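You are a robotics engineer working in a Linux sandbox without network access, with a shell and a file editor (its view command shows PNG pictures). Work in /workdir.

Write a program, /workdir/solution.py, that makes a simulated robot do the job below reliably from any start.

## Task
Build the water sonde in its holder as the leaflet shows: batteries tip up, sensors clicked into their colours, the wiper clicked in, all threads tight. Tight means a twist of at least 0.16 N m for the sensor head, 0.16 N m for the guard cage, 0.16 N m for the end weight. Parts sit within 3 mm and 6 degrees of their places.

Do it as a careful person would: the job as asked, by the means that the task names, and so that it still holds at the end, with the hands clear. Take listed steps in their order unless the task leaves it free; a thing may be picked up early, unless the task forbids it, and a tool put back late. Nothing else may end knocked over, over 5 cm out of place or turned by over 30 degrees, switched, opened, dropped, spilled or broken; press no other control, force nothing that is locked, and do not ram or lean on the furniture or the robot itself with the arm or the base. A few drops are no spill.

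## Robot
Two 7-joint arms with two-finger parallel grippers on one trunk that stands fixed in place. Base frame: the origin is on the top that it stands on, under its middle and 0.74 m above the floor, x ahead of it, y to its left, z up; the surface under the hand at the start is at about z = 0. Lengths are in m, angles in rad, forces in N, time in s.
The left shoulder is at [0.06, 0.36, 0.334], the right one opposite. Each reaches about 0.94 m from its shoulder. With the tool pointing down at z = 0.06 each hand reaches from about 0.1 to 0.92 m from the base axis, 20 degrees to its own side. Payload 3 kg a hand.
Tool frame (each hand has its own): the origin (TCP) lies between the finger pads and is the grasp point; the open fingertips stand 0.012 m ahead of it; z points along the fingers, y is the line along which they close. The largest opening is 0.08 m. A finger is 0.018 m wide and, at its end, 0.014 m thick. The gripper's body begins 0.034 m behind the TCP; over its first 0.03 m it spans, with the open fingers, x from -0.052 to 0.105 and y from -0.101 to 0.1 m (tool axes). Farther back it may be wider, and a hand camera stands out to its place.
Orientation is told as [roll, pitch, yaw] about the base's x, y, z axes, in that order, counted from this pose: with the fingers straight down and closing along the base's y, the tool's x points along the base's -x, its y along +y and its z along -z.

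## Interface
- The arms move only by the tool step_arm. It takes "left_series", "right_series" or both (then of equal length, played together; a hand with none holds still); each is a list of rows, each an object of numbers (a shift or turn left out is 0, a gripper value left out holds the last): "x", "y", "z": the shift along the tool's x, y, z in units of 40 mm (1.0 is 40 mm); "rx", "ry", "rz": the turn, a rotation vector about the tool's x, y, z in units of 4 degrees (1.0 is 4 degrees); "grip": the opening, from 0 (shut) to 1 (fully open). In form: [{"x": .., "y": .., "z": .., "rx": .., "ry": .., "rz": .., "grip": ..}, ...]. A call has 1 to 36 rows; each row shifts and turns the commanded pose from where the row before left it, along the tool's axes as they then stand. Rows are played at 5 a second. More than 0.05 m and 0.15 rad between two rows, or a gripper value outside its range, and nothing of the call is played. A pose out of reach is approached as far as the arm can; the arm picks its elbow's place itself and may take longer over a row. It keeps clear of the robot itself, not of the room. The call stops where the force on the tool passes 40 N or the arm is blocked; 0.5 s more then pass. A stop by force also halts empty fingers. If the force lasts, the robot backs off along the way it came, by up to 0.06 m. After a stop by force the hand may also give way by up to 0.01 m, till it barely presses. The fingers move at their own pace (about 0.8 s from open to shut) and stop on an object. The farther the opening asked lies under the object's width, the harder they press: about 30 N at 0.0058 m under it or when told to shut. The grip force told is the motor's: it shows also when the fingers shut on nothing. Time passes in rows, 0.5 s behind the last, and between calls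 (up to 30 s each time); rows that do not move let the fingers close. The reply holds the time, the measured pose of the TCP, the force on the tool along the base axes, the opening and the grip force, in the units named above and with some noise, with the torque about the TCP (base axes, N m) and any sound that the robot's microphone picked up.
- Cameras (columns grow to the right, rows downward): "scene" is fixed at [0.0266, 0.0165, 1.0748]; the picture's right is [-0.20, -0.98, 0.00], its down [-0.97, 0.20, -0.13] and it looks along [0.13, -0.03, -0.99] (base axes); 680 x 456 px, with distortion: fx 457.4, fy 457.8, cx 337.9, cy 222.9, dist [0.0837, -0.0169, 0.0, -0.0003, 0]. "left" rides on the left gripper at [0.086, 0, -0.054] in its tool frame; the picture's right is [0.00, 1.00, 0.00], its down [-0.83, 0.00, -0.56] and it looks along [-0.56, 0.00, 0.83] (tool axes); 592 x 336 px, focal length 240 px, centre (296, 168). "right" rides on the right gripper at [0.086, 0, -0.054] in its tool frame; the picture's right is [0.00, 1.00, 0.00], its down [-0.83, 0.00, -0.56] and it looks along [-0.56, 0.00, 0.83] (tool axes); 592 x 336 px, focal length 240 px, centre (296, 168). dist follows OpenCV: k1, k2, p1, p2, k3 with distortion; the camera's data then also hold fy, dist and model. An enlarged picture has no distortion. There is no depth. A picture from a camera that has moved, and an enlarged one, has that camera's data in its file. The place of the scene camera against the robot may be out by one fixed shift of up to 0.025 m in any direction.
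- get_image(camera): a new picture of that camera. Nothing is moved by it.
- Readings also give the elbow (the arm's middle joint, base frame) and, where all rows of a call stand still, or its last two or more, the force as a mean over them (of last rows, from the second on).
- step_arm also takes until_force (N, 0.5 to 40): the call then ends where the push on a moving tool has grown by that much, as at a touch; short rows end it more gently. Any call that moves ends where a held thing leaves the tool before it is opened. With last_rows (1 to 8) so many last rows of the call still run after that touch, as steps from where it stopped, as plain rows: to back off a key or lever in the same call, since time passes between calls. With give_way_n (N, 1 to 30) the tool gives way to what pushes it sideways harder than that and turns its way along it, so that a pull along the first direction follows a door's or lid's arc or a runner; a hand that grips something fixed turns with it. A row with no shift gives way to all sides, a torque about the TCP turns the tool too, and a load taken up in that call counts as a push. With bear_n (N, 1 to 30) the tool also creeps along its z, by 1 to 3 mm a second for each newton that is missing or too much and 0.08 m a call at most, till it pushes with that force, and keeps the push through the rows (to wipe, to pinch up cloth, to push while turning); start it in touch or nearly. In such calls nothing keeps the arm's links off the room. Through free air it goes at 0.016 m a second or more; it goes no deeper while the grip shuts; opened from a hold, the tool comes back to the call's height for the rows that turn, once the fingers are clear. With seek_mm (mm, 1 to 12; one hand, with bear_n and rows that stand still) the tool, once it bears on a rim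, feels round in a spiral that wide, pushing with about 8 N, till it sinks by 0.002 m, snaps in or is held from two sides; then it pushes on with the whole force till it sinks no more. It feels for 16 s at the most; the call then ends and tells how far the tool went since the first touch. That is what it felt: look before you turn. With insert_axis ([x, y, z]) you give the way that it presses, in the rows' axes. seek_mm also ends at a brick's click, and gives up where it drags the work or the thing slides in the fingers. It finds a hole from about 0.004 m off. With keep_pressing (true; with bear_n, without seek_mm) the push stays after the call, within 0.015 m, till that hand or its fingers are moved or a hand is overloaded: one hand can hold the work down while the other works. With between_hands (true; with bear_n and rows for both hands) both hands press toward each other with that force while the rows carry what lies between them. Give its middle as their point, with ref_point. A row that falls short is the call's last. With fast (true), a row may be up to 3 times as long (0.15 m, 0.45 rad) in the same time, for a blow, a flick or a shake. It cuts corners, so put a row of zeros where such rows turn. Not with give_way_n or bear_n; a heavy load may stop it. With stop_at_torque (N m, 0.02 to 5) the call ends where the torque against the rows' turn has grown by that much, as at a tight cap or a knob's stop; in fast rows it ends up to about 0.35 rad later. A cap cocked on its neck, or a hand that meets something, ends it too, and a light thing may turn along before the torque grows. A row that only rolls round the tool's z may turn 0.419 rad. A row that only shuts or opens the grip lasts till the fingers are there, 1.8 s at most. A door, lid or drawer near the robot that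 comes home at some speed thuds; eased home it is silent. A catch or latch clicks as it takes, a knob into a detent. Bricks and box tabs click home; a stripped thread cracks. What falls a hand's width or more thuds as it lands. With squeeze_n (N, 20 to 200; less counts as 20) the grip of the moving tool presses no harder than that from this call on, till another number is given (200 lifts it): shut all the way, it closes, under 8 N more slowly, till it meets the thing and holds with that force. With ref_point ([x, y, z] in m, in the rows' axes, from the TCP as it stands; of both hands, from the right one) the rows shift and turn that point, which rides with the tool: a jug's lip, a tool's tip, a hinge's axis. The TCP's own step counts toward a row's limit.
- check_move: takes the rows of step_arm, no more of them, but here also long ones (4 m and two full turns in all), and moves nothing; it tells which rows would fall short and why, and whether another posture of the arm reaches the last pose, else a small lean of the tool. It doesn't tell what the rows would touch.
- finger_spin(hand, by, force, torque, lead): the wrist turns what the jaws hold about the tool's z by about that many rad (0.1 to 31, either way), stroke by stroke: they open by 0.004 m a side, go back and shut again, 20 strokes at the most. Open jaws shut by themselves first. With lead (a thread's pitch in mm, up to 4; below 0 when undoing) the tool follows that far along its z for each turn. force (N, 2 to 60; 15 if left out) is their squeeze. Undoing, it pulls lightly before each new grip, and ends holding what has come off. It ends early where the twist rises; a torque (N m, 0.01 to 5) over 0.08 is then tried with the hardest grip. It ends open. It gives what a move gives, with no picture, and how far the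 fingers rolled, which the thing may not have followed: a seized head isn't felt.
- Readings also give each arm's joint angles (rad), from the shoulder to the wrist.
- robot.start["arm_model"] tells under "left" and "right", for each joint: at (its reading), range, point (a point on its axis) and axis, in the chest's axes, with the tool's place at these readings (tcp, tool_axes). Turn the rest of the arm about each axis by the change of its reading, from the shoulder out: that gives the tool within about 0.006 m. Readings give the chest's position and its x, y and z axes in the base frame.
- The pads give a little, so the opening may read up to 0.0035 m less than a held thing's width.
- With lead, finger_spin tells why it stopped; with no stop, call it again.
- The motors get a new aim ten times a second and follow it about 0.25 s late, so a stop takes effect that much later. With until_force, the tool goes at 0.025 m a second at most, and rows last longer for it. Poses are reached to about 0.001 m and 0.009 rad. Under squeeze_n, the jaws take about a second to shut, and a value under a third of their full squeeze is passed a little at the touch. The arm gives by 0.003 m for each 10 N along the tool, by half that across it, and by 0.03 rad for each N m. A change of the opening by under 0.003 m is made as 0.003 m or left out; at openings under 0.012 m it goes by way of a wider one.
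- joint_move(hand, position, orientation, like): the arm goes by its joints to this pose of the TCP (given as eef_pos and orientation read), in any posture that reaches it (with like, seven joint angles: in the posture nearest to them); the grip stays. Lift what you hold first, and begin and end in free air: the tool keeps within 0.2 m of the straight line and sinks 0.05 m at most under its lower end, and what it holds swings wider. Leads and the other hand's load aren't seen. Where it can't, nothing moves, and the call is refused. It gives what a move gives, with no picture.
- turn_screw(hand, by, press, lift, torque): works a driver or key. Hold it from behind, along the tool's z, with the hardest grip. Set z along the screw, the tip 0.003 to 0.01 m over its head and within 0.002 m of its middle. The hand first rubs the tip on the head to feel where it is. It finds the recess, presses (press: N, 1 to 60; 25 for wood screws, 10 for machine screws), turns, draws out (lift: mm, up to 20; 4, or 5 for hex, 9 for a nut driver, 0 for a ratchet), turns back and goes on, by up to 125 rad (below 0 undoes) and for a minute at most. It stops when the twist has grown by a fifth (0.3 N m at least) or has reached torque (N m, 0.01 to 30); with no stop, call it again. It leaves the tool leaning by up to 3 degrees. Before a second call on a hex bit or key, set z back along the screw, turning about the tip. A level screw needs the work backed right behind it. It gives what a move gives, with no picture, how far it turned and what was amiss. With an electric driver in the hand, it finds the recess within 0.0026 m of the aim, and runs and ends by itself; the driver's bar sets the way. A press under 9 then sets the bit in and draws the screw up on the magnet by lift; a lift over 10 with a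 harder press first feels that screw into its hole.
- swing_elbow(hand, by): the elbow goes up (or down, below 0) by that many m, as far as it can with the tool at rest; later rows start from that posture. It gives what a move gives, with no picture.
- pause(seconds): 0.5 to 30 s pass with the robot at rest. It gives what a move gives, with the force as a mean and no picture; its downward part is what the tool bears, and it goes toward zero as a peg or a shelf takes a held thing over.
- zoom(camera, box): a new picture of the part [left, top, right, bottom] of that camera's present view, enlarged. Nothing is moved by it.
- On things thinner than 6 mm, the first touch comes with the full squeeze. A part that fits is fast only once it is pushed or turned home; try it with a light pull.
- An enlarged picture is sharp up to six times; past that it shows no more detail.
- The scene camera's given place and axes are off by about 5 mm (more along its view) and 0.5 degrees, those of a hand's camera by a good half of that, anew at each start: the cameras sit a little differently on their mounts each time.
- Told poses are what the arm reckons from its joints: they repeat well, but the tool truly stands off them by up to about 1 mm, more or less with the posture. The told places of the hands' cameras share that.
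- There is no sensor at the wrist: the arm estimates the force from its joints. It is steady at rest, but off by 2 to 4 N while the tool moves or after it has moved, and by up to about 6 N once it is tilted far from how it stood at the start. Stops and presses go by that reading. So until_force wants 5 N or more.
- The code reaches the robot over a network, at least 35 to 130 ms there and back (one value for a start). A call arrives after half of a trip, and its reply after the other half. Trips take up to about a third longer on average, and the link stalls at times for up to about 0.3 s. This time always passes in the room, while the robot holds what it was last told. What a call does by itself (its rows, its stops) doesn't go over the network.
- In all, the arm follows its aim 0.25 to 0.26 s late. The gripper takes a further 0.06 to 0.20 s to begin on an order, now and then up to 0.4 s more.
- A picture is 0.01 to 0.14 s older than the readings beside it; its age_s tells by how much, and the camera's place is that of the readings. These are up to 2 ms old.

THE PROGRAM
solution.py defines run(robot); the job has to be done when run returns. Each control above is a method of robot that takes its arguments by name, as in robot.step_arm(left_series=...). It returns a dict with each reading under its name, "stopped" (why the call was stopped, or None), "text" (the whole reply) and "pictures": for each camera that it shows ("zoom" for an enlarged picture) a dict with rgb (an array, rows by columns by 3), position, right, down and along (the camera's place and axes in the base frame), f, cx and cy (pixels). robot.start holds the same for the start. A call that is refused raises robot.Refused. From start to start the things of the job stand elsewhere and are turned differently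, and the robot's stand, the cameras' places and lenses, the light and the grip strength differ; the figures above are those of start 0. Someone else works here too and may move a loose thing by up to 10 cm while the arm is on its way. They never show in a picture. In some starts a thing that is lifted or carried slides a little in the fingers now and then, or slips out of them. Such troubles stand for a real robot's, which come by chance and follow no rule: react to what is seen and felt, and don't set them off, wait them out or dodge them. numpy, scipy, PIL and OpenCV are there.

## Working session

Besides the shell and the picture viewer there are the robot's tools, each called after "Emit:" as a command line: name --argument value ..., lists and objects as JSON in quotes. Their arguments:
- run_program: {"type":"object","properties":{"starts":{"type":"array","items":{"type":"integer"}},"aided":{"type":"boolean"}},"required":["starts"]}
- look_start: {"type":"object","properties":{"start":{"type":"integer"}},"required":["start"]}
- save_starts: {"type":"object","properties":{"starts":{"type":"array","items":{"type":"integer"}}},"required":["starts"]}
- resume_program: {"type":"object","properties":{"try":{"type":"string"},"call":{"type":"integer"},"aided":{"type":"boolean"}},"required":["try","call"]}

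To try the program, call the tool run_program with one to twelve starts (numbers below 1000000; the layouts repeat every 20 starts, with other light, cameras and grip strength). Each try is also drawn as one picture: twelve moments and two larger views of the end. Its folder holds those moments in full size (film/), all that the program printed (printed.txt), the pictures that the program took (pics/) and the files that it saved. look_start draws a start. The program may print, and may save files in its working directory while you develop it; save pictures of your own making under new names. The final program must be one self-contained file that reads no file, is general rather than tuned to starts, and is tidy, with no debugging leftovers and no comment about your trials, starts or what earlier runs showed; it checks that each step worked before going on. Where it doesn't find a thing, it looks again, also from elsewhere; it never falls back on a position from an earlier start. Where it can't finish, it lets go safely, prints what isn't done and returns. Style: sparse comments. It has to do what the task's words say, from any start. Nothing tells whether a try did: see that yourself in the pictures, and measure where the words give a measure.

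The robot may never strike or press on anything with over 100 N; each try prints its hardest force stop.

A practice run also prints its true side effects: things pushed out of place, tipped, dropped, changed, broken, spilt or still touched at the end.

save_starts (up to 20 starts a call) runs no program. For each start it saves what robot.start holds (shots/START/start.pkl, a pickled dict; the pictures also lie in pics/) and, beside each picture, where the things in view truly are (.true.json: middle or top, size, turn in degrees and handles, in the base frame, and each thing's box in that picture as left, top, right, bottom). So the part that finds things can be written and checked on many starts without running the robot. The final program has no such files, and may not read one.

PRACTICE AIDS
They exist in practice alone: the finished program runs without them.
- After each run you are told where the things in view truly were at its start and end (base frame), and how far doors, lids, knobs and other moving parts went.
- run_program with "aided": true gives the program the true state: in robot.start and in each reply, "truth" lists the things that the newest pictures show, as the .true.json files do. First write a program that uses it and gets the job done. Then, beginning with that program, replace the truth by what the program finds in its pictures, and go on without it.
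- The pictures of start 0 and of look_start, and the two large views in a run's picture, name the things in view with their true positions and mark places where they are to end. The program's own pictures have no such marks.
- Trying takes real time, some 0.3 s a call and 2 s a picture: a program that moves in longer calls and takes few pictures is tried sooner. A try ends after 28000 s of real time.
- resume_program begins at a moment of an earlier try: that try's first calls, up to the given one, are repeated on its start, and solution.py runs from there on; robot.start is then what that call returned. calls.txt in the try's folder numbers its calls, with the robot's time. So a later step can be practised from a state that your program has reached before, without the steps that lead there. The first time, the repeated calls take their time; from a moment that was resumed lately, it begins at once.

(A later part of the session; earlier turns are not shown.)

View /workdir/v/m.png

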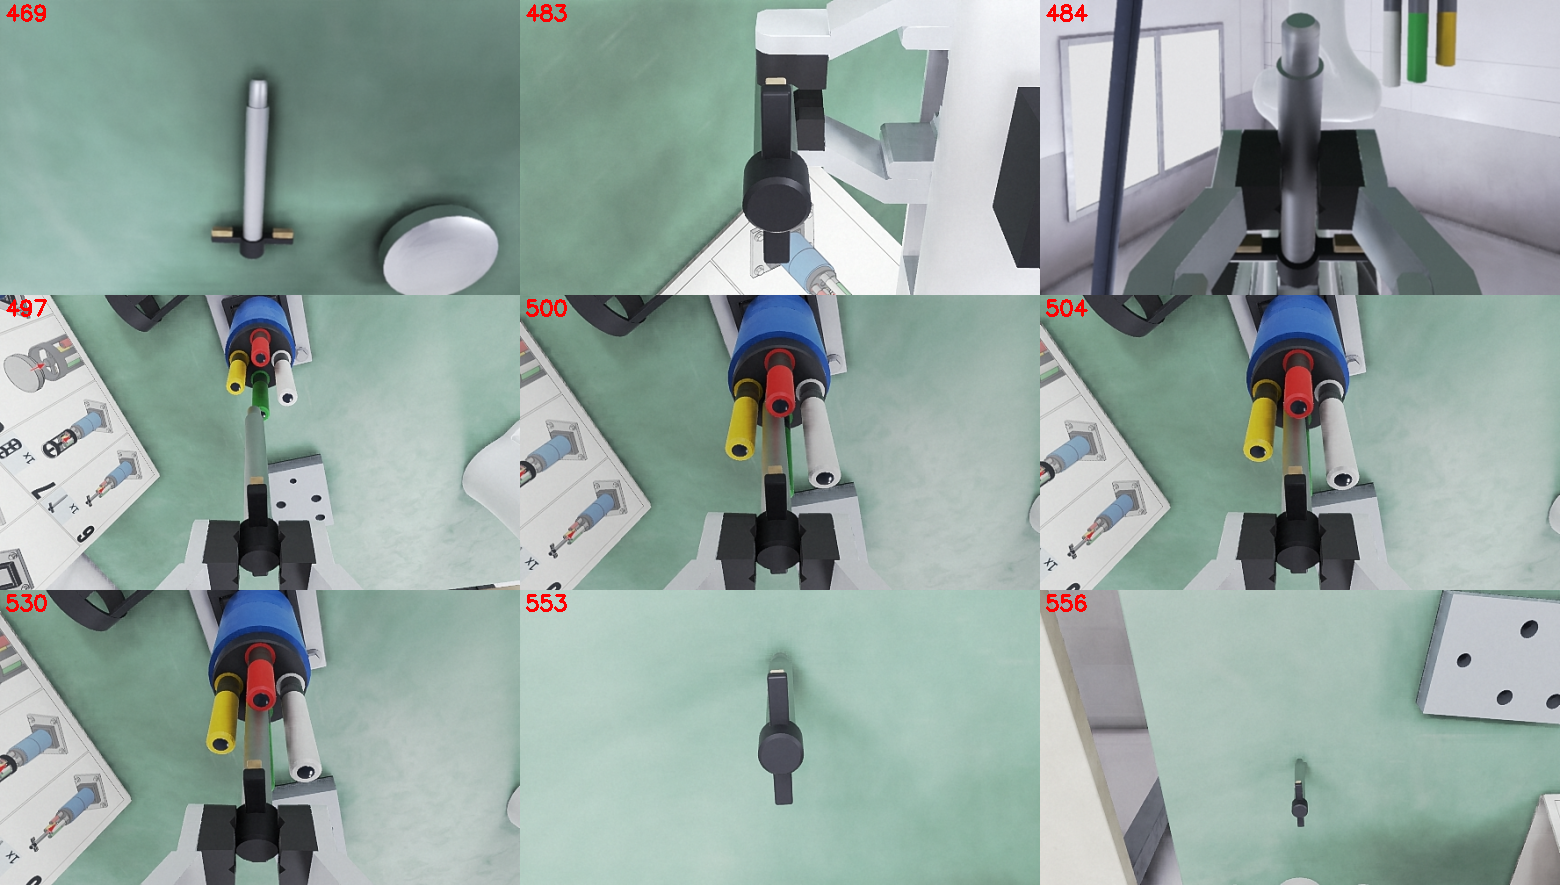

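```bash
cd /workdir && cat src/b_shapes.py src/c_vision.py
```

```text
# ---------------------------------------------------------------- shapes

class Drum:
    """A cylinder along z, in mm. With no height it is a mark on a face."""

    def __init__(self, low, high, radius, colour, at=(0, 0, 0), sharp=True):
        self.mark, self.colour, self.sharp = high == low, colour, sharp
        self.centre = np.array([at[0], at[1], (low + high) / 2]) * MM
        self.half = np.array([radius, radius, (high - low) / 2 + (0.1 / radius if self.mark else 0)]) * MM

    def span(self, eye, rays, shrink):
        """Where each ray enters and leaves."""
        eye, (radius, _, half) = eye - self.centre, self.half - shrink
        a = rays[:, 0] ** 2 + rays[:, 1] ** 2
        b = rays[:, :2] @ eye[:2]
        square = b * b - a * (eye[:2] @ eye[:2] - radius ** 2)
        root = np.sqrt(np.maximum(square, 0))
        middle, spread = -eye[2] / rays[:, 2], half / abs(rays[:, 2])
        return np.maximum((-b - root) / a, middle - spread), np.minimum((-b + root) / a, middle + spread)

    def edges(self, eye):
        """Points on the rims and flanks as seen from the eye, and the edges' directions."""
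        eye, (radius, _, half) = eye - self.centre, self.half
        bearing = np.arctan2(eye[1], eye[0])
        ring = circle(int(np.clip(radius / MM * 3, 16, 48)), bearing)
        points = [ring * radius + Z * z for z in ([half] if self.mark else [-half, half])]
        along = [np.cross(Z, ring)] * len(points)
        if not self.mark:
            heights = np.linspace(-half, half, int(np.clip(half / MM, 6, 16)))[1:-1, None] * Z
            for side in (-1, 1):
                flank = circle(1, bearing + side * np.arccos(min(1, radius / max(norm(eye[:2]), 1e-9))))
                points.append(flank * radius + heights)
                along.append(np.tile(Z, (len(heights), 1)))
        return np.vstack(points) + self.centre, np.vstack(along)

    def skin(self, step):
        radius, _, half = self.half
        points = [circle(int(max(8, 6.3 * radius / step))) * radius + Z * z for z in spaced(-half, half, step)]
        for r in spaced(0, radius, step)[:-1]:
            points += [circle(1 + int(6.3 * r / step)) * r + Z * z for z in (-half, half)]
        return np.vstack(points) + self.centre


class Box:
    """A box between two corners, in mm."""
    mark = False

    def __init__(self, low, high, colour, sharp=True):
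        self.centre = (np.array(low) + high) / 2 * MM
        self.half = abs(np.array(high) - low) / 2 * MM
        self.colour, self.sharp = colour, sharp

    def span(self, eye, rays, shrink):
        middle, spread = (self.centre - eye) / rays, (self.half - shrink) / abs(rays)
        return (middle - spread).max(1), (middle + spread).min(1)

    def edges(self, eye):
        points, along = [], []
        for k, direction in enumerate(np.eye(3)):
            run = np.linspace(-0.75, 0.75, int(np.clip(self.half[k] / MM / 2, 2, 14)))[:, None] * direction
            for corner in itertools.product((-1.0, 1.0), repeat=2):
                points.append(self.centre + self.half * (np.insert(corner, k, 0) + run))
                along.append(np.tile(direction, (len(run), 1)))
        return np.vstack(points), np.vstack(along)

    def skin(self, step):
        points = np.stack(np.meshgrid(*[spaced(-h, h, step) for h in self.half]), -1).reshape(-1, 3)
        return points[(abs(points) > self.half - 1e-9).any(1)] + self.centre


def spaced(low, high, step):
    return np.linspace(low, high, 1 + int(np.ceil(abs(high - low) / step)))


def cast(solids, eye, rays, shrink=0.0):
    """How far each ray gets, and the index of the solid that it meets (-1 for none)."""
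    rays = np.where(abs(rays) < 1e-9, 1e-9, rays)
    depth, index = np.full(len(rays), np.inf), np.full(len(rays), -1)
    for k, solid in enumerate(solids):
        near, far = solid.span(eye, rays, shrink)
        hit = (near < far) & (near > 0) & (near < depth)
        depth[hit], index[hit] = near[hit], k
    return depth, index


@dataclass(eq=False)
class Kind:
    """A sort of thing. Its frame stands in its foot, with z along it. Figures in mm."""
    solids: list
    length: float
    cue: str                 # the colour that a search starts from
    period: float = 0.0      # turn about z after which it looks the same; 0: round
    grip: float = 0.0        # where the TCP is when it is held from its top
    sides: tuple = ()        # where it can be held when it lies
    lying: tuple = ()        # heights of its axis at foot and top when it lies
    stands: tuple = (1,)     # 1: it can stand on its foot, -1: on its top

    def __post_init__(self):
        self.length, self.grip = self.length * MM, self.grip * MM
        self.bodies = [s for s in self.solids if not s.mark]
        self.skin = np.vstack([s.skin(0.006 if s.half.max() < 0.045 else 0.01) for s in self.bodies])
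        self.middle, self.slim = Z * self.length / 2, self.width(0, self.length) < 0.02
        self.size = float(np.linalg.norm(self.skin - self.middle, axis=1).max())
        self.step = float(np.clip(max(min(s.half[:2].max() for s in self.bodies[:2]) / 4.5, self.size / 18), 0.003, 0.009))

    def width(self, low, high):
        """The largest diameter between two heights."""
        drums = [s for s in self.bodies if isinstance(s, Drum)]
        return 2 * max([s.half[0] for s in drums if abs(s.centre[2] - (low + high) / 2) < s.half[2] + abs(high - low) / 2],
                       default=0.0)


def sensor(colour, length):
    solids = [Drum(1, 12, 3.7, "any"), Drum(12, 28, 6.05, "plain"), Drum(28, length, 6.05, colour),
              Drum(length, length, 3.3, "any", sharp=False)]
    return Kind(solids, length, colour, grip=length - 4, sides=(20,), lying=(6, 6))


SENSOR_COLOURS = ("red", "yellow", "green", "white")
CELL_HOLES, SENSOR_HOLES, RINGS = circle(4) * 15.4, circle(4) * 16.6, 59.3

HOLDER = Kind([Box((-49.1, -59.8, 0), (49.1, 59.8, 9.5), "grey")]
              + [Box((s * 26, -33.15, 9.5), (s * 33.15, 33.15, 20.85), "black") for s in (-1, 1)]
              + [Box((-33.15, s * 26, 9.5), (33.15, s * 33.15, 20.85), "black") for s in (-1, 1)], 21, "grey", np.pi)
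HOUSING = Kind([Box((-24.15, -24.15, 0), (24.15, 24.15, 14.4), "black"), Drum(14.4, 62.7, 29, "blue"),
                Drum(62.7, 74, 25.75, "black"), Drum(74, 74, 4.55, "black")]
               + [Drum(74, 74, 7.3, "black", at) for at in CELL_HOLES],
               74, "blue", np.pi / 2, grip=54, sides=(28,), lying=(29, 29), stands=(1, -1))
CAPSULE = Kind([Drum(0, 52, 4.2, "orange"), Drum(52, 61.2, 7.2, "orange")],
               61, "orange", grip=61, sides=(16,), lying=(4, 7.3), stands=(1, -1))
BATTERY = Kind([Drum(0, 36.5, 7, "green"), Drum(36.5, 49.5, 7, "white")],
               50, "green", grip=48, sides=(11,), lying=(7, 7), stands=(1, -1))
HEAD = Kind([Drum(0, 46.6, 29, "blue"), Drum(46.6, 58, 25.6, "black")]
            + [Drum(RINGS, RINGS, 8, colour, at) for at, colour in zip(SENSOR_HOLES, SENSOR_COLOURS)]
            + [Drum(RINGS, RINGS, 5, "black", at) for at in SENSOR_HOLES],
            58, "blue", 2 * np.pi, grip=40, sides=(12,), lying=(29, 29), stands=(1, -1))
SENSORS = [sensor(colour, length) for colour, length in zip(SENSOR_COLOURS, (53, 61, 69, 77))]
WIPER = Kind([Drum(0, 11, 3.76, "white"), Drum(11, 82, 5.08, "white"), Drum(82, 94, 6.7, "black"),
              Box((-22, -2.5, 82), (22, 2.5, 86), "black")] + [Box((s * 10, -2, 78), (s * 21, 2, 82), "yellow") for s in (-1, 1)],
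             94, "black", np.pi, grip=95, sides=(40, 25, 55, 70, 12), lying=(4.8, 7))
CAGE = Kind([Drum(0, 18, 29, "black"), Drum(18, 80.5, 29, "any", sharp=False), Drum(80.5, 98.5, 29, "black")],
            98.5, "black", grip=94, sides=(10,), lying=(29, 29))
WEIGHT = Kind([Drum(0, 7.7, 25.5, "any"), Drum(7.7, 17.7, 29.2, "any"), Drum(17.7, 17.7, 27, "white", sharp=False)],
              20, "white", grip=21.5, sides=(-5,), lying=(29.2, 29.2), stands=(1, -1))
BLOCKS = [Kind([Box((-68, -48, 0), (68, 48, top), "any"), Box((-68, -48, top), (68, 48, top + 0.1), "plain", sharp=False)],
               top, "plain", np.pi) for top in (23, 29)]
HOLE_FLOOR = 5 * MM
LEAFLET = Kind([Box((0, -220, 0), (1, 220, 282), "white")], 282, "white")
LEAFLET_LEAN = turn(Y * np.radians(20))


# ---------------------------------------------------------------- pictures

# Mean and spread of red - green, blue - green and of the brightness over the mat's, on a logit scale.
PALETTE = {"mat": ((-0.37, -0.26, -0.1), (0.085, 0.075, 0.6)),
           "black": ((0.0, 0.05, -1.7), (0.14, 0.14, 0.65)),
           "grey": ((0.0, 0.01, 0.55), (0.11, 0.12, 0.7)),
           "blue": ((-0.7, 0.88, -1.1), (0.3, 0.35, 0.8)),
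           "green": ((-1.06, -0.77, -1.1), (0.3, 0.25, 0.8)),
           "red": ((1.45, -0.01, -0.8), (0.55, 0.14, 0.8)),
           "yellow": ((0.21, -1.34, 0.0), (0.14, 0.5, 0.9)),
           "orange": ((0.98, -1.09, 0.05), (0.35, 0.35, 0.9))}
LOOKS = {**{name: k for k, name in enumerate(PALETTE)}, "white": 2, "plain": len(PALETTE), "any": -1}
UNSURE = 0.25


def logit(rgb):
    return np.log((rgb + 15) / (285 - rgb))


class View:
    """A picture without distortion, with the place of its camera."""

    def __init__(self, rgb, eye, f, centre):
        self.rgb, self.eye, self.f, self.centre = rgb, eye, f, np.array(centre, float)
        self.size = np.array(rgb.shape[1::-1])
        self.hidden = np.zeros(rgb.shape[:2], np.uint8)
        self.hidden[[0, -1]] = self.hidden[:, [0, -1]] = 1
        self.screens, self.tint = [], np.ones(3)

    @classmethod
    def of(cls, picture):
        axes = Rotation.from_matrix(np.array([picture["right"], picture["down"], picture["along"]]).T)
        return cls(picture["rgb"], Pose(picture["position"], axes.as_matrix()), picture["f"],
                   (picture["cx"] - 0.5, picture["cy"] - 0.5))

    def project(self, points):
        seen = self.eye.local(points)
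        return seen[..., :2] / np.maximum(seen[..., 2:], 1e-3) * self.f + self.centre

    def rays(self, pixels):
        return np.insert((pixels - self.centre) / self.f, 2, 1, -1) @ self.eye.r.T

    def cells(self, places, offsets=np.zeros((1, 3))):
        """The flat index of the pixel on which each offset from each place falls."""
        x, y, z = np.float32(self.eye.local(places).T)[:, :, None] + np.float32((offsets @ self.eye.r).T)[:, None]
        scale = np.float32(self.f) / np.maximum(z, np.float32(1e-3))
        column, row = (np.clip(a * scale + np.float32(c + 0.5), 0, np.float32(n - 1)).astype(np.int32)
                       for a, c, n in zip((x, y), self.centre, self.size))
        return row * np.int32(self.size[0]) + column

    def hide(self, points, grow=0.0):
        """Leave the outline of these points out of later searches."""
        points = points[self.eye.local(points)[:, 2] > 0.01]
        if len(points) > 2:
            hull = cv2.convexHull(np.clip(self.project(points), -9000, 9000).astype(np.int32))
            cv2.fillConvexPoly(self.hidden, hull, 1)
            width = 2 * grow * self.f / self.eye.local(points)[:, 2].mean()
            cv2.polylines(self.hidden, [hull], True, 1, max(1, int(width)))

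    def without(self, outlines):
        """A twin of the view in which these are hidden as well."""
        twin = copy.copy(self)
        twin.odds, twin.tones, twin.hidden = self.odds, self.tones, self.hidden.copy()
        for points in outlines:
            twin.hide(points, 0.002)
        return twin

    @property
    def smooth(self):
        return cv2.GaussianBlur(self.rgb.astype(np.float32), (0, 0), 0.8)

    @cached_property
    def tones(self):
        return logit(self.smooth)

    def own_tint(self):
        """The camera's colour cast, from a view of the table, where the least green pixels show white and grey things."""
        pixels = self.smooth[self.hidden == 0][::23]
        pixels = pixels[(pixels.min(1) > 30) & (pixels.max(1) < 250)]
        ratios = pixels / pixels[:, 1:2]
        return np.median(ratios[ratios.prod(1) >= np.percentile(ratios.prod(1), 85)], 0)

    @cached_property
    def odds(self):
        """For each pixel, how likely each of the looks is, from 0 to 255."""
        gains = np.float32(self.tint.mean() / self.tint)
        red, green, blue = logit(np.minimum(self.smooth * gains, 255 * gains.min())).reshape(-1, 3).T
        marks = np.stack([red - green, blue - green, (red + green + blue) / 3])
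        some, means = marks[:, ::23][:, self.hidden.ravel()[::23] == 0], np.float32([mean for mean, _ in PALETTE.values()])
        mat = some[:, (abs(some[:2] - means[0, :2, None]) < 0.2).all(0)]
        if mat.size > 0.03 * some.size:
            means[0, :2] = np.median(mat[:2], 1)
        means[:, 2] += np.median(mat[2] if mat.size > 0.03 * some.size else marks[2])
        fits = np.empty((len(PALETTE) + 1, marks.shape[1]), np.float32)
        for fit, mean, (_, spread) in zip(fits, means, PALETTE.values()):
            near = 1 / (1 + sum(((mark - m) / s) ** 2 for mark, m, s in zip(marks, mean, spread)) / 6)
            fit[:] = near * (near * near) ** 2
        fits[-1] = fits[LOOKS["black"]] + fits[LOOKS["grey"]]
        fits *= 255 / fits[:-1].sum(0)
        return fits.astype(np.uint8)


def table_view(tiles):
    """Joins pictures from one place into a view straight down, at a millimetre a pixel on the table."""
    eye, size = Pose(tiles[0].eye.p, np.array([-Y, -X, -Z]).T), (1100, 900)
    whole = View(np.zeros((size[1], size[0], 3), np.uint8), eye, eye.p[2] / MM, (550, 860 - eye.p[0] / MM))
    whole.hidden[:] = 1
    corners = np.float32([[0, 0], [1, 0], [1, 1], [0, 1]]) * np.float32(size)
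    for tile in tiles:
        warp = cv2.getPerspectiveTransform(np.float32(tile.project(eye.p + whole.rays(corners))), corners)
        inside = cv2.warpPerspective(1 - tile.hidden, warp, size, flags=cv2.INTER_NEAREST) > 0
        whole.rgb[inside] = cv2.warpPerspective(tile.rgb, warp, size)[inside]
        whole.hidden[inside] = 0
    whole.hidden[[0, -1]] = whole.hidden[:, [0, -1]] = 1
    return whole


# ---------------------------------------------------------------- finding things by their colours

class Stencil:
    """Sample points of a thing as one view would show it: their colours, and pairs that straddle its edges.

    What lies under the height cut is taken as hidden.
    """

    def __init__(self, view, kind, pose, step, cut):
        pixels = view.project(pose(kind.skin[::3]))
        pitch = step * view.f / max(view.eye.local(pose(kind.middle))[2], 0.03)
        low, high = pixels.min(0) - 3 * pitch, pixels.max(0) + 3 * pitch
        pitch = max(pitch, (high - low).max() / 110)
        grid = np.stack(np.meshgrid(*[np.arange(a, b, pitch) for a, b in zip(low, high)]), -1)
        rays = view.rays(grid.reshape(-1, 2))
        depth, index = cast(kind.solids, pose.local(view.eye.p), rays @ pose.r)
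        index[view.eye.p[2] + rays[:, 2] * depth < cut] = -1
        looks = np.array([LOOKS[s.colour] for s in kind.solids] + [-2])[index]
        rng = np.random.default_rng(0)

        def points(cells, at):
            return view.eye.p + rays[cells] * depth[at, None] - pose.p

        self.groups = []
        for look in np.unique(looks[looks >= 0]):
            cells = rng.permutation(np.flatnonzero(looks == look))
            self.groups.append((look, points(cells[:36], cells[:36]), (len(cells) / (looks >= 0).sum()) ** 0.7))
        number = np.arange(len(looks)).reshape(grid.shape[:2])
        a = np.concatenate([number[2:].ravel(), number[:, 2:].ravel()])
        b = np.concatenate([number[:-2].ravel(), number[:, :-2].ravel()])
        a, b = np.where(looks[a] > looks[b], [a, b], [b, a])
        straddle = rng.permutation(np.flatnonzero((looks[a] >= 0) & (looks[a] != looks[b])))[:60]
        self.pairs = points(a[straddle], a[straddle]), points(b[straddle], a[straddle])
        self.around = (2 * self.pairs[1] - self.pairs[0])[index[b[straddle]] < 0]
        self.ground = [LOOKS["mat"]] + [LOOKS["plain"]] * (cut > 0)

    def scores(self, view, places, quick=False):
        """How well the thing fits at each place, from 0 to 1. A quick look skips places that lack a main colour."""
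        hidden, tones = view.hidden.ravel(), view.tones.reshape(-1, 3)
        result, live = np.zeros(len(places)), np.arange(len(places))
        if not self.groups or len(self.pairs[0]) == 0:
            return result
        for count, least in ((5, 0.15), (16, 0.3)) if quick else ():
            for look, points, weight in self.groups:
                if weight > 0.3:
                    live = live[view.odds[look][view.cells(places[live], points[:count])].mean(1) > 255 * least]
        places, logs = places[live], 0.0
        for look, points, weight in self.groups:
            cells = view.cells(places, points)
            logs += weight * np.log(np.where(hidden[cells], UNSURE, view.odds[look][cells] / 255).mean(1) + 0.02)
        colour = np.exp(logs / sum(weight for _, _, weight in self.groups))
        inner, outer = (view.cells(places, points) for points in self.pairs)
        change = abs(tones[inner] - tones[outer])
        contrast = np.minimum(np.maximum(np.maximum(change[..., 0], change[..., 1]), change[..., 2]) / 0.35, 1) ** 2
        contrast = np.where(hidden[inner] | hidden[outer], UNSURE, contrast).mean(1) + 0.02
        around = view.cells(places, self.around)
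        ground = np.where(hidden[around], 0.6, sum(view.odds[look][around] / 255 for look in self.ground))
        result[live] = (colour * contrast) ** 0.6 * ((ground.sum(1) + 1) / (around.shape[1] + 1)) ** 0.35
        return result


def grid_round(middle, reach, step):
    line = np.arange(-np.ceil(reach / step), np.ceil(reach / step) + 1) * step
    grid = np.stack(np.broadcast_arrays(line[:, None], line, 0.0), -1).reshape(-1, 3)
    return middle + grid[np.linalg.norm(grid, axis=1) <= reach + step / 2]


def search(view, kind, poses, places, step, cut=-1.0, count=3):
    """The best fits as (score, pose): each pose is tried with its middle over each of the places."""
    far = max(norm(view.eye.p - places.mean(0)), 0.1)
    patches = np.unique(np.round((places[:, :2] - places[:, :2].mean(0)) / (0.3 * far)), axis=0, return_inverse=True)[1].ravel()
    found = []
    for patch in range(patches.max() + 1):
        here = places[patches == patch]
        for pose in poses:
            feet = (here - pose.r @ kind.middle) * [1, 1, 0] + Z * pose.p[2]
            scores = Stencil(view, kind, Pose(feet.mean(0), pose.r), step * 0.6, cut).scores(view, feet, quick=True)
            for _ in range(min(count, 3)):
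                best = scores.argmax()
                if scores[best] > 0.2:
                    found.append((scores[best], Pose(feet[best], pose.r)))
                scores[np.linalg.norm(feet - feet[best], axis=1) < 3 * step] = 0
    chosen = []
    for _, pose in sorted(found, key=lambda fit: -fit[0]):
        twins = [p for p in chosen if norm(p(kind.middle) - pose(kind.middle)) < 3 * step and angle(p.axis, pose.axis) < 1]
        if not twins and len(chosen) < count:
            chosen.append(pose)
    return sorted((polish(view, kind, pose, step, cut) for pose in chosen), key=lambda fit: -fit[0])


def polish(view, kind, pose, step, cut):
    turns = kind.period > 0 or abs(pose.axis[2]) < 0.9
    score = 0.0
    for part in (0.5, 0.25):
        fits = []
        for yaw in np.array([-1, 0, 1] if turns else [0]) * min(0.3, 1.2 * step / kind.size) * part:
            tried = pose.turned(turn(Z * yaw), pose(kind.middle))
            feet = grid_round(tried.p, 2.3 * step * part, step * part)
            scores = Stencil(view, kind, tried, min(step * 0.45, 0.0025), cut).scores(view, feet)
            fits.append((scores.max(), Pose(feet[scores.argmax()], tried.r)))
        score, pose = max(fits, key=lambda fit: fit[0])
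    return score, pose


# ---------------------------------------------------------------- measuring things by their edges

def outline(view, kind, pose):
    """Edge points of the thing that the view shows, in the thing's frame, and their directions."""
    eye = pose.local(view.eye.p)
    edges = [solid.edges(eye) for solid in kind.solids if solid.sharp]
    points, along = (np.vstack(part) for part in zip(*edges))
    seen = cast(kind.bodies, eye, points - eye, 0.25 * MM)[0] >= 1
    for solids, place in view.screens:
        seen &= cast(solids, place.local(view.eye.p), (pose(points) - view.eye.p) @ place.r, -0.7 * MM)[0] >= 1
    pixels = view.project(pose(points))
    seen &= ((pixels > 5) & (pixels < view.size - 6)).all(1)
    return points[seen], along[seen]


def colour_match(view, kind, pose, pixels, normals, spots):
    """How well each spot would do as the edge, by the colours that the thing has on either side of it."""
    match, looks = 1.0, np.array([LOOKS[solid.colour] for solid in kind.solids] + [-1])
    for side in (-2.0 * normals, 2.0 * normals):
        look = looks[cast(kind.solids, pose.local(view.eye.p), view.rays(pixels + side) @ pose.r)[1], None]
        x, y = np.moveaxis(np.clip(np.round(spots + side[:, None]), 0, view.size - 1).astype(int), 2, 0)
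        match = match * np.where(look < 0, 1, np.clip(view.odds[look, y * view.size[0] + x] / 150, 0.03, 1))
    return match


def edge_offsets(view, kind, pose, points, along, reach):
    """For each point: the edge's normal in the picture (per mm), how far off the edge is (mm), and its weight."""
    pixels = view.project(pose(points))
    scale = view.f * MM / view.eye.local(pose(points))[:, 2]
    normals = unit(view.project(pose(points + 1e-4 * along)) - pixels)[:, ::-1] * [1, -1]
    span = np.ceil(reach * scale.mean())
    steps = np.arange(-span - 1.5, span + 2, 0.5)
    spots = (pixels[:, None] + steps[:, None] * normals[:, None]).astype(np.float32)
    profile = cv2.remap(view.tones, spots[..., 0], spots[..., 1], cv2.INTER_LINEAR, borderMode=cv2.BORDER_REPLICATE)
    slope = np.linalg.norm(profile[:, 2:] - profile[:, :-2], axis=2)
    peaks = (slope[:, 1:-1] >= slope[:, :-2]) & (slope[:, 1:-1] >= slope[:, 2:])
    peaks = peaks * colour_match(view, kind, pose, pixels, normals, spots[:, 2:-2])
    k = (peaks * slope[:, 1:-1] * np.exp(-0.5 * (steps[2:-2] / span) ** 2)).argmax(1) + 1
    i = np.arange(len(k))
    before, top, after = slope[i, k - 1], slope[i, k], slope[i, k + 1]
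    offsets = steps[k + 1] + 0.25 * (before - after) / np.minimum(before - 2 * top + after, -1e-6)
    return normals / scale[:, None], offsets / scale, peaks[i, k - 1] * np.minimum(top / 0.16, 1) ** 2


def fit_edges(views, kind, pose, slack, frame=None, reach=3.0, mount_slack=None):
    """Fits a thing's edges; slack tells how far it may shift (mm) and turn (degrees) along the frame's axes.

    Returns the pose, the share of its edges that were found there and, with mount_slack, the cameras' common error.
    """
    slack = np.concatenate([slack, np.zeros(6) if mount_slack is None else mount_slack]) * np.repeat([MM, np.pi / 180] * 2, 3)
    free = np.flatnonzero(slack)
    eyes, state, share = [view.eye for view in views], np.zeros(12), 0.0
    frame = frame or Pose(pose(kind.middle))

    def apply(x):
        for view, eye in zip(views, eyes):
            view.eye = eye @ Pose(x[6:9], turn(x[9:]))
        return pose.turned(turn(frame.r @ x[3:6]), frame.p).moved(frame.r @ x[:3])

    for span in (reach, reach * 0.7, max(reach * 0.4, 1.0), 0.8, 0.6, 0.6):
        rows, offsets, weights = [], [], []
        for view in views:
            placed = apply(state)
            points, along = outline(view, kind, placed)
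            if len(points) > 3:
                pixels = view.project(placed(points))
                normals, offset, weight = edge_offsets(view, kind, placed, points, along, span)
                shifts = [view.project(apply(state + 1e-3 * slack * np.eye(12)[k])(points)) - pixels for k in free]
                rows.append((np.array(shifts) * normals).sum(2).T / 1e-3)
                offsets.append(offset)
                weights.append(weight)
        if not rows:
            break
        rows, offsets, weights, change = np.vstack(rows), np.hstack(offsets), np.hstack(weights), np.zeros(len(free))
        for _ in range(6):
            w = weights / (1 + ((offsets - rows @ change) / (0.3 * span)) ** 2) ** 2 / 0.5 ** 2
            change = np.linalg.solve(rows.T @ (rows * w[:, None]) + np.eye(len(free)),
                                     rows.T @ (w * offsets) - state[free] / slack[free])
        state[free] += change * slack[free]
        share = float((np.sqrt(weights) * np.exp(-((offsets - rows @ change) / 0.6) ** 2)).mean())
    return apply(state), share, Pose(state[6:9], turn(state[9:]))
```

```bash
cd /workdir && cat runs/046_start516/pics/497_zoom.json; echo; cat dev/replay.py dev/w4.py; cat src/g_plan.py
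```

```text
{"position": [0.36, -0.0331, 0.3611], "right": [-0.9673, 0.2534, -0.0018], "down": [0.208, 0.7983, 0.5652], "along": [0.1446, 0.5464, -0.825], "f": 347.0, "cx": 293.8, "cy": 162.2, "age_s": 0.04}
# offline replay helpers on recorded runs
exec(open('/workdir/dev/fits.py').read())
import json,re
def run_list(pats): return sorted(r.split('/')[-1] for p in pats for r in glob.glob('/workdir/runs/'+p))
class Rec:
    def __init__(s,run,cast=(1,1,1),gain=1.0):
        s.run=run; s.k=np.float32(cast)*gain
        s.pics=sorted(glob.glob(f"/workdir/runs/{run}/pics/*_zoom.png"),key=lambda p:int(p.split('/')[-1].split('_')[0]))
        s.meta=[json.load(open(p[:-4]+'.json')) for p in s.pics]
        s.R=records(run); s.cal=[r for r in s.R if r['kind']=='holder' and len(r['views'])>2][:2]
        s.mount={}; s.tint={}
        for h,r in zip(HANDS_,s.cal):
            n=len(r['views']); s.mount[h]=s.raw(r['pic']-1).eye.inverse()@Pose(*r['views'][-1][:2])
        for i,h in s.overviews()[:2]: s.tint[h]=table_view([s.view(i+k,h,False) for k in range(4)]).own_tint()
        n=int(run.split('start')[1])%20; T={}
        for f in glob.glob(f'/workdir/shots/{n}/pics/*.true.json'):
            for t in json.load(open(f))['things']: T[t['name'],tuple(np.round(t['centre'],2))]=t
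        s.truth=list(T.values()); s.log=open(f'/workdir/runs/{run}/log.txt').read().splitlines()
    def paint(s,rgb):
        if (s.k==1).all(): return rgb
        return np.where(rgb==255,255,np.clip(rgb*s.k+0.5,0,255)).astype('u1')
    def raw(s,i): return View.of(dict(s.meta[i],rgb=s.paint(cv2.imread(s.pics[i])[...,::-1].copy())))
    def view(s,i,hand,calibrated=True,width=0.08):
        v=s.raw(i); tool=v.eye@CAM.inverse()
        if calibrated: v.eye=v.eye@s.mount[hand]; v.tint=s.tint[hand]
        f=hand_solids(width)[:5]; v.screens.append((f,tool))
        for so in f[:4]: v.hide(tool(so.skin(1.0)),0.002)
        return v
    def overviews(s):
        i=0; out=[]
        while i+3<len(s.meta):
            if all(norm(np.array(s.meta[i+k]['position'])-s.meta[i]['position'])<0.002 for k in range(4)) and s.meta[i]['position'][2]>0.5:
                out.append((i,'left' if s.meta[i]['position'][1]>0 else 'right')); i+=4
            else: i+=1
        return out
    def table(s,i,hand,calibrated=True):
        v=table_view([s.view(i+k,hand,calibrated) for k in range(4)])
        v.tint=s.tint[hand]
        for so in POST[:3]: v.hide(so.skin(1.0))
        for y in (0.36,-0.36): v.hide(ARM_BASE[0].skin(1.0)+[0.06,y,0])
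        return v
HANDS_=('left','right')
CAM=Pose(np.array([0.086,0,-0.054]),Rotation.from_matrix(np.array([[0,1,0],[-0.83,0,-0.56],[-0.56,0,0.83]]).T).as_matrix())
NAMES={'battery':'green battery','red sensor':'acidity sensor','yellow sensor':'conductivity sensor','green sensor':'oxygen sensor','white sensor':'turbidity sensor'}
exec(open('/workdir/dev/replay.py').read())
def wrap(a): return (a+90)%180-90
def fit_yaw(v,tool,b):
    before=tool@b; fits=[]
    for roll in (0,0.19,-0.19):
      for slide in (0,0.004,0.008):
        g=(before@upright(0*Z,roll)).moved(-slide*Z)
        pose,share,_=fit_edges([v],WIPER,g,[0,0,2.5,0,0,6],frame=tool)
        fits.append((share-6*abs(pose.p[2]-before.p[2])-0.16*bool(slide)-(share<0.55)*bool(slide),pose))
    return max(fits,key=lambda f:f[0])
for run in run_list(sys.argv[1:]):
    try: r=Rec(run)
    except Exception as e: continue
    hand={}; h=None
    for l in r.log:
        if m:=re.search(r'plan_(pick|handover) .*?(left|right) end',l): h=m.group(2)
        if m:=re.search(r'held (\d+) ',l): hand[int(m.group(1))]=h
    out=[]; fin=None; he=None
    for rec in r.R:
        T={x['name']:x for x in rec['truth'] or []}
        if 'wiper' not in T: continue
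        if rec['kind']=='guard cage' and 0.16<T['wiper']['centre'][2]<0.17 and fin is None and 'sensor head' in T: fin=wrap(T['wiper']['yaw']-T['sensor head']['yaw'])
        if rec['kind']=='sensor head' and out and fin is None and 'sensor head' in T: he=wrap(np.degrees(Pose(*rec['after']).yaw)-T['sensor head']['yaw'])
        if rec['kind']!='wiper' or 'tool' not in rec or len(rec['views'])>1: continue
        tool=Pose(*rec['tool']); b=tool.inverse()@Pose(*rec['before'])
        v=views_of(rec)[0]; v.tint=r.tint[hand[rec['pic']]]
        s,p=fit_yaw(v,tool,b)
        out.append('%3.0f>%4.1f(%.2f)'%(wrap(np.degrees(Pose(*rec['before']).yaw)-T['wiper']['yaw']),wrap(np.degrees(p.yaw)-T['wiper']['yaw']),s))
    if out: print(run,*out[:3],'head',None if he is None else round(he),'final',fin,flush=True)


# ---------------------------------------------------------------- planning grasps

RISE, WIDE = 0.095, 0.007    # the lift after a grasp, and the farthest that a part is held off its axis
CROWDED, DETOUR = 1.8, 3.0   # costs of a hard grasp, and of one after which the part has to be put down again
YAWS = np.arange(24) * np.pi / 12
ORIGIN = Pose(np.zeros(3))
# Leans of the tool about its x and y, and its skew to a lying rod, in degrees; from the plainest grasps to the last resorts.
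LEANS = [sorted({(a * x, b * y, c * skew) for x, y, skew in tier for a, b, c in itertools.product((1, -1), repeat=3)})
         for tier in ([(0, 0, 0)], [(0, 12, 0)], [(0, 22, 0), (15, 0, 0)], [(0, 32, 0), (15, 15, 0), (25, 0, 0), (0, 0, 25)],
                      [(0, 42, 0), (25, 15, 0), (20, 30, 0), (0, 0, 50), (0, 22, 35)],
                      [(0, 58, 0), (15, 42, 0), (32, 32, 0), (35, 0, 0), (15, 30, 50), (0, 45, 55)],
                      [(20, 0, 0), (30, 0, 0), (30, 12, 0), (20, 8, 0), (8, 8, 0), (8, 28, 0)])]


class HemmedIn(Trouble):
    """There is no room for a grasp."""


@dataclass
class Way:
    """A straight move of a tool from free air to where it works."""
    start: Pose
    end: Pose
    opening: float
    cost: float = 0.0
    hold: Pose = None
    seat: Pose = None
    arm: Arm = None
    q: np.ndarray = None     # the posture at the start

    @property
    def poses(self):
        return [self.start.moved((self.end.p - self.start.p) * t) for t in np.linspace(0, 1, 5)]


def clear_of(points, ways, back=0.0, margin=MARGIN):
    """The ways on which the hand keeps clear of these points at their end, or so far before it."""
    if not ways:
        return []
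    p = np.array([way.end.p + back * unit(way.start.p - way.end.p) for way in ways])
    r = np.array([way.end.r for way in ways])
    return list(itertools.compress(ways, hand_slack(p, r, ways[0].opening, points, margin) > 0))


def passable(arm, obstacles, ways, load=None):
    """The ways that the arm can take, with their postures, the best first."""
    if not (ways := clear_of(obstacles.points, ways, margin=obstacles.margin)):
        return []
    q, index = arm.chain.postures([way.start for way in ways])
    last, slack = obstacles.follow(q, [ways[k].poses for k in index], ways[0].opening, load)
    costs = np.maximum(arm.chain.strain(q), arm.chain.strain(last)) + 0.03 * abs(q - arm.q).max(1)
    costs += 60 * np.maximum(0.012 - slack, 0) + sum(2.0 * (abs(q - dead) < reach).all(1) for dead, reach in arm.dead_ends)
    found = [replace(ways[k], arm=arm, q=q[i], cost=ways[k].cost + costs[i]) for i, k in enumerate(index) if slack[i] > 0]
    return sorted(found, key=lambda way: way.cost)


def held_width(kind, hold):
    """The part's width between the pads; 0 if they would barely meet it."""
    if abs(hold.axis[1]) > 0.9:
        return kind.length * (kind.length < OPEN - 0.002)
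    heights = np.arange(0, kind.length, MM / 2)
    x, _, z = hold(np.outer(heights, Z)).T
    between = heights[(abs(x) < 0.0075) & (z > -0.008) & (z < 0.0095)]
    return kind.width(between[2], between[-3]) if len(between) > 5 else 0.0


def by_top(hold):
    return hold.axis[2] < -0.73 and abs(hold.axis[1]) < 0.1


def grasps(kind, pose, offset=0.0, lean=(0, 0, 0), gap=0.02):
    """Ways down to a resting part: to its upper end if it stands, else to its side or, with an offset, to both its ends.

    A rod that is taken at a skew swings into line as the fingers shut.
    """
    stands, bearing = abs(pose.axis[2]) > 0.7, np.arctan2(pose.axis[1], pose.axis[0])
    lean, skew = lean[:2], np.radians(lean[2])
    if (lean[0] or skew) and (stands or offset) or skew and not kind.slim:
        return []
    if stands:
        at = kind.grip if pose.axis[2] > 0 else min(kind.sides[0] * MM, 0.02)
        count = 2 if kind is WIPER else 24 if norm(lean) < 40 else 48
        spots = [(pose, at, pose.yaw + 2 * np.pi * k / count, 0.0) for k in range(count)]
    elif offset:
        spots = [(pose, kind.length / 2, bearing + about, 0.0) for about in (-np.pi / 2, np.pi / 2)]
    else:
        ends = [(pose, bearing)] + [(pose @ Pose(Z * kind.length, DOWN), bearing + np.pi)] * (kind is CAGE)
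        spots = [(end.turned(turn(Z * skew), end(Z * side * MM)), side * MM, yaw + skew + about, 0.1 * about + 0.05 * k + abs(skew))
                 for end, yaw in ends for k, side in enumerate(kind.sides) for about in (0, np.pi)]
    skin, leaning = pose(kind.skin), Pose(X * offset, turn(np.radians([*lean, 0])))
    floor, rise, clear = max(skin[:, 2].min(), 0.0) + 0.0012, max(RISE, np.ptp(skin[:, 2]) + 0.02), []
    spare = gap + 0.026 * np.tan(abs(skew))
    # A leaning hand may come in aslant. It has to where its fingers would else hide the part from its camera.
    slants = [0.0] if floor > 0.004 or norm(lean) < 20 else [0.06] + [0.0] * (lean[1] < 30)
    for shallow in (0.0, 0.004, 0.008):
        ways = []
        for end, at, yaw, cost in spots:
            tool = from_above(end(Z * at), yaw) @ leaning
            low = tool(skin_of(hand_solids(min(kind.width(at, at) + spare, OPEN))[:2], 1.0))[:, 2].min()
            tool = tool.moved(-max((floor - low) / -tool.axis[2], shallow) * tool.axis)
            hold = tool.inverse() @ end
            if stands:
                hold = hold.turned(swing(hold.axis, hold.axis * [1, 0, 1]), 0 * Z)
            if not kind.period and abs(hold.axis[1]) < 0.9:
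                across = unit(np.cross(Y, hold.axis))
                hold.r = np.array([across, np.cross(hold.axis, across), hold.axis]).T
            if width := held_width(kind, hold):
                cost += 0.015 * norm(lean) + 25 * max(0.02 - gap, 0) + 50 * shallow * bool(clear) + 0.5 * (abs(offset) == WIDE)
                ways += [Way(tool.moved(Z * (rise - 0.6 * slant) - slant * tool.axis), tool, min(width + spare, OPEN), cost + slant, hold)
                         for slant in slants]
        clear += clear_of(skin, clear_of(skin, ways), 0.015)
        if clear and norm(lean) < 30:
            break
    return clear


def takings(kind, hold, offset=0.0):
    """Ways for a second hand to the top of a part that the first has by this hold, in the part's frame."""
    ways = [replace(way, start=way.end.moved(0.055 * Z)) for way in grasps(kind, ORIGIN, offset, gap=0.026)]
    return clear_of(hold.local(skin_of(hand_solids(held_width(kind, hold) + 0.012), 0.008)), ways)


class Planner(Bench):
    def plan_pick(self, part, any_hold=False):
        """The best way to pick the part up, and the style of that grasp."""
        rooms = [(arm, self.obstacles(arm, PARK, [part], margin=part.margin)) for arm in self.arms]
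        offsets = part.offsets if part.pose.axis[2] > 0.7 and not any_hold else (0.0,)
        plans = []
        for shifts, leans, gap in itertools.product((offsets, (WIDE, -WIDE)), LEANS, (0.02, 0.009)):
            for (arm, obstacles), offset, lean in itertools.product(rooms, shifts, leans):
                for way in passable(arm, obstacles, grasps(part.kind, part.pose, offset, lean, gap))[:6]:
                    sequel = 0.0 if any_hold else self.sequel(arm, part, way.hold)
                    plans.append((replace(way, cost=way.cost + sequel), (offset, lean, gap)))
                    if sequel < DETOUR:
                        break
            if any(way.cost < (0.6 if any_hold else 1.1) for way, _ in plans):
                break
        if all(way.cost == np.inf for way, _ in plans):
            raise HemmedIn(f"no hand can get at the {part.name}")
        return min(plans, key=lambda plan: plan[0].cost)

    def sequel(self, arm, part, hold):
        """The cost of what follows a grasp: putting the part in, handing it over, or moving it to take it anew."""
        if entry := self.plan_entry(arm, part, hold):
            return entry.cost
        if takings(part.kind, hold):
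            return 0.5
        return DETOUR if part.seat is None and self.world.block_under(part.middle) is None else np.inf

    def pick_cost(self, part, any_hold=False):
        with suppress(Trouble):
            return self.plan_pick(part, any_hold)[0].cost
        return np.inf

    def plan_entry(self, arm, part, hold):
        """The best way to put a part that is held like this into a seat, or None. A cell may be let go early."""
        if not by_top(hold):
            return None
        kind, carrier = part.kind, part.carrier.pose
        obstacles = self.obstacles(arm, PARK, [part])
        top = max(thing.skin[:, 2].max() for thing in self.world.sonde() if thing is not part)
        yaws = np.arange(0, 6, kind.period) if kind in (HOUSING, WIPER) else YAWS
        for early in (0.0, 0.008, 0.017) if kind in (BATTERY, CAPSULE) else (0.0,):
            ways = []
            for point, yaw in itertools.product(self.world.free_seats(part), yaws):
                seat = upright(point, yaw)
                end = carrier @ seat @ hold.inverse()
                camera_outside = end.r[:, 0] @ carrier.r @ unit(point * [1, 1, 0])
                ways.append(Way(end.moved(Z * max(top + 0.018 - carrier(point)[2], 0.045)), end.moved(Z * early),
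                                held_width(kind, hold) + 0.007, 50 * early - 0.2 * camera_outside, hold, seat))
            for way in passable(arm, obstacles, ways):
                return way
        return None

    def plan_touch(self, part):
        """A way for the fingertips onto the top of a seated part."""
        kind, carrier = part.kind, part.carrier.pose
        home = carrier @ part.seat
        spot = home(Z * (kind.length + 0.012)) + 0.004 * carrier.r @ unit(part.seat.p * [1, 1, 0])
        rise, opening = part.pose.p[2] - home.p[2] + 0.014, 0.0 if kind.slim else 0.04
        ways = [Way(from_above(spot + Z * rise, yaw), from_above(spot, yaw), opening) for yaw in carrier.yaw + YAWS]
        for arm in sorted(self.arms, key=self.parked):
            for way in passable(arm, self.obstacles(arm, PARK, [part] + [part.carrier] * (kind is WEIGHT)), ways):
                return way
        raise Trouble(f"no hand can get at the seated {part.name}")

    def plan_strokes(self, part, sense):
        """A way onto a part that rests on its thread, and the angle through which the wrist is free to roll there."""
        point, plans = (part.carrier.pose @ part.seat)(Z * (part.kind.grip + 0.0015)), []
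        opening = part.kind.width(0, part.kind.length) + 0.014
        for arm in self.arms:
            chain, obstacles = arm.chain, self.obstacles(arm, PARK, [part])
            rolls = spaced(chain.low[6] + 0.2, chain.high[6] - 0.2, 0.12)
            for q in chain.postures([from_above(point, 0.0)])[0]:
                rolls = rolls[::int(sense * np.sign((rolls[1] - rolls[0]) * chain.forward(q)[3][0, 6] @ -Z))]
                turned = np.column_stack([np.tile(q[:6], (len(rolls), 1)), rolls])
                free = obstacles.slack(turned, opening) > 0
                run = max((list(run) for ok, run in itertools.groupby(range(len(rolls)), free.__getitem__) if ok), key=len, default=[])
                if len(run) > 4:
                    end = chain.pose(turned[run[0]])
                    start = end.moved(Z * 0.05)
                    above, sound = chain.solve([start], turned[run[0]])
                    sweep = abs(rolls[run[-1]] - rolls[run[0]])
                    if sound[0] and obstacles.slack(above, opening)[0] > 0:
                        cost = chain.strain(turned[len(rolls) // 2]) + 0.1 * abs(above[0, :6] - arm.q[:6]).max() + 3 / sweep
                        plans.append((Way(start, end, opening, cost, arm=arm, q=above[0]), sweep))
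        if not plans:
            raise Trouble(f"no hand has room to turn the {part.name}")
        return min(plans, key=lambda plan: plan[0].cost)

    def plan_handover(self, giver, part):
        """The giver's posture for a handover in free air, and the taker's way."""
        taker, kind = self.other(giver), part.kind
        options = [ways for offset in part.offsets if (ways := takings(kind, part.hold, offset))]
        options = [(entry.cost, ways) for ways in options if (entry := self.plan_entry(taker, part, ways[0].hold))]
        if not options:
            raise Trouble(f"the {taker.name} hand cannot take over the {part.name}")
        ways, side = min(options, key=lambda option: option[0])[1], np.sign(taker.chain.shoulder[1])
        axes = [turn(Z * bearing) @ turn(X * -side * tilt) for tilt in (0.5, 0.9, 1.3, 1.6) for bearing in (0, 0.6, -0.6)]
        poses = [Pose(np.array(middle) - r @ kind.middle, r @ turn(Z * roll)) for r in axes for roll in YAWS[::3]
                 for middle in itertools.product((0.28, 0.4), (-0.22, 0.0, 0.22), (0.18, 0.26, 0.36))]
        poses = [pose for pose in poses if (pose.r @ part.hold.r.T)[:, 2] @ (side * Y - Z) > 0.5]
        q, index = giver.chain.postures([pose @ part.hold.inverse() for pose in poses])
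        costs = giver.chain.strain(q) + np.array([2 * poses[k].p[2] + 0.3 * angle(poses[k].axis, Z) for k in index])
        room, plans, tried = self.obstacles(giver, PARK), [], set()
        for i in np.argsort(costs):
            pose, tool = poses[index[i]], giver.chain.pose(q[i])
            if index[i] in tried or room.slack(q[i][None], giver.width + 0.012, giver.load, 0.09)[0] < 0.015:
                continue
            tried.add(index[i])
            placed = [replace(way, start=pose @ way.start, end=pose @ way.end) for way in ways[::1 + len(ways) // 12]]
            for way in passable(taker, self.obstacles(taker, q[i]), placed)[:1]:
                taken = self.obstacles(giver, taker.chain.solve([way.end], way.q)[0][0], other_opening=held_width(kind, way.hold))
                out = Way(tool, tool.moved(-0.06 * tool.axis), giver.width + 0.012)
                if taken.follow(q[i][None], [out.poses], out.opening)[1][0] > 0:
                    plans.append((costs[i] + way.cost, q[i], way))
            if len(plans) > 5 or len(tried) > 60:
                break
        if not plans:
            raise Trouble(f"the hands find no room to pass the {part.name}")
        return min(plans, key=lambda plan: plan[0])[1:]

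    def rests(self, arm, part):
        """Ways to put the held part down on a roomy part of the table: upright if held by its top, else as it rested."""
        obstacles, ways = self.obstacles(arm, PARK), []
        axes = swing(part.hold.axis, Z) if by_top(part.hold) else part.pose.r @ part.hold.r.T
        solid = np.vstack([part.hold(part.kind.skin), skin_of(hand_solids(arm.width), 1.0)])
        spots = np.array(list(itertools.product(spaced(0.24, 0.56, 0.04), spaced(-0.45, 0.45, 0.05), [0.02])))
        shoulders = np.min([np.linalg.norm((spots - each.chain.shoulder)[:, :2], axis=1) for each in self.arms], 0)
        rooms = np.minimum(obstacles.all.query(spots)[0], 0.11) - 0.6 * np.maximum(0.35 - shoulders, 0)
        for k, yaw in itertools.product(np.argsort(-rooms)[:16], YAWS[::3]):
            r = turn(Z * yaw) @ axes
            end = Pose((spots[k] - r @ arm.load.mean(0)) * [1, 1, 0] - Z * (solid @ r[2]).min(), r)
            ways.append(Way(end.moved(Z * RISE), end.moved(Z * MM), min(arm.width + 0.014, OPEN), -10 * rooms[k]))
        return passable(arm, obstacles, ways, arm.load)

    def plan_detour(self, arm, part):
        """A way to put the held part down where a good hold can be had when its turn comes."""
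        plans = []
        for way in self.rests(arm, part)[:80:8]:
            with self.world.at_turn_of(part):
                plans.append((self.pick_cost(replace(part, pose=way.end.moved(-Z * MM) @ part.hold, hold=None)), way))
            if plans[-1][0] < 1.1:
                break
        if all(cost >= DETOUR for cost, _ in plans):
            raise Trouble(f"there is no better place for the {part.name}")
        return min(plans, key=lambda plan: plan[0])[1]

    def crowded(self):
        """The parts beside the holder that will be hard to get at once the sonde stands there, with that cost."""
        world, costs = self.world, {}
        for part in world.loose():
            if part is not world.housing and norm(part.middle - world.holder.middle) < 0.2:
                with world.at_turn_of(part):
                    costs[part] = self.pick_cost(part)
                    for side, yaw in zip(circle(4) * 0.004, (0.09, 0.09, -0.09, -0.09)) if 0.8 < costs[part] <= CROWDED else ():
                        pose, part.pose = part.pose, part.pose.turned(turn(Z * yaw), part.middle).moved(side)
                        costs[part], part.pose = max(costs[part], self.pick_cost(part)), pose
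        return {part: cost for part, cost in costs.items() if cost > CROWDED}
```

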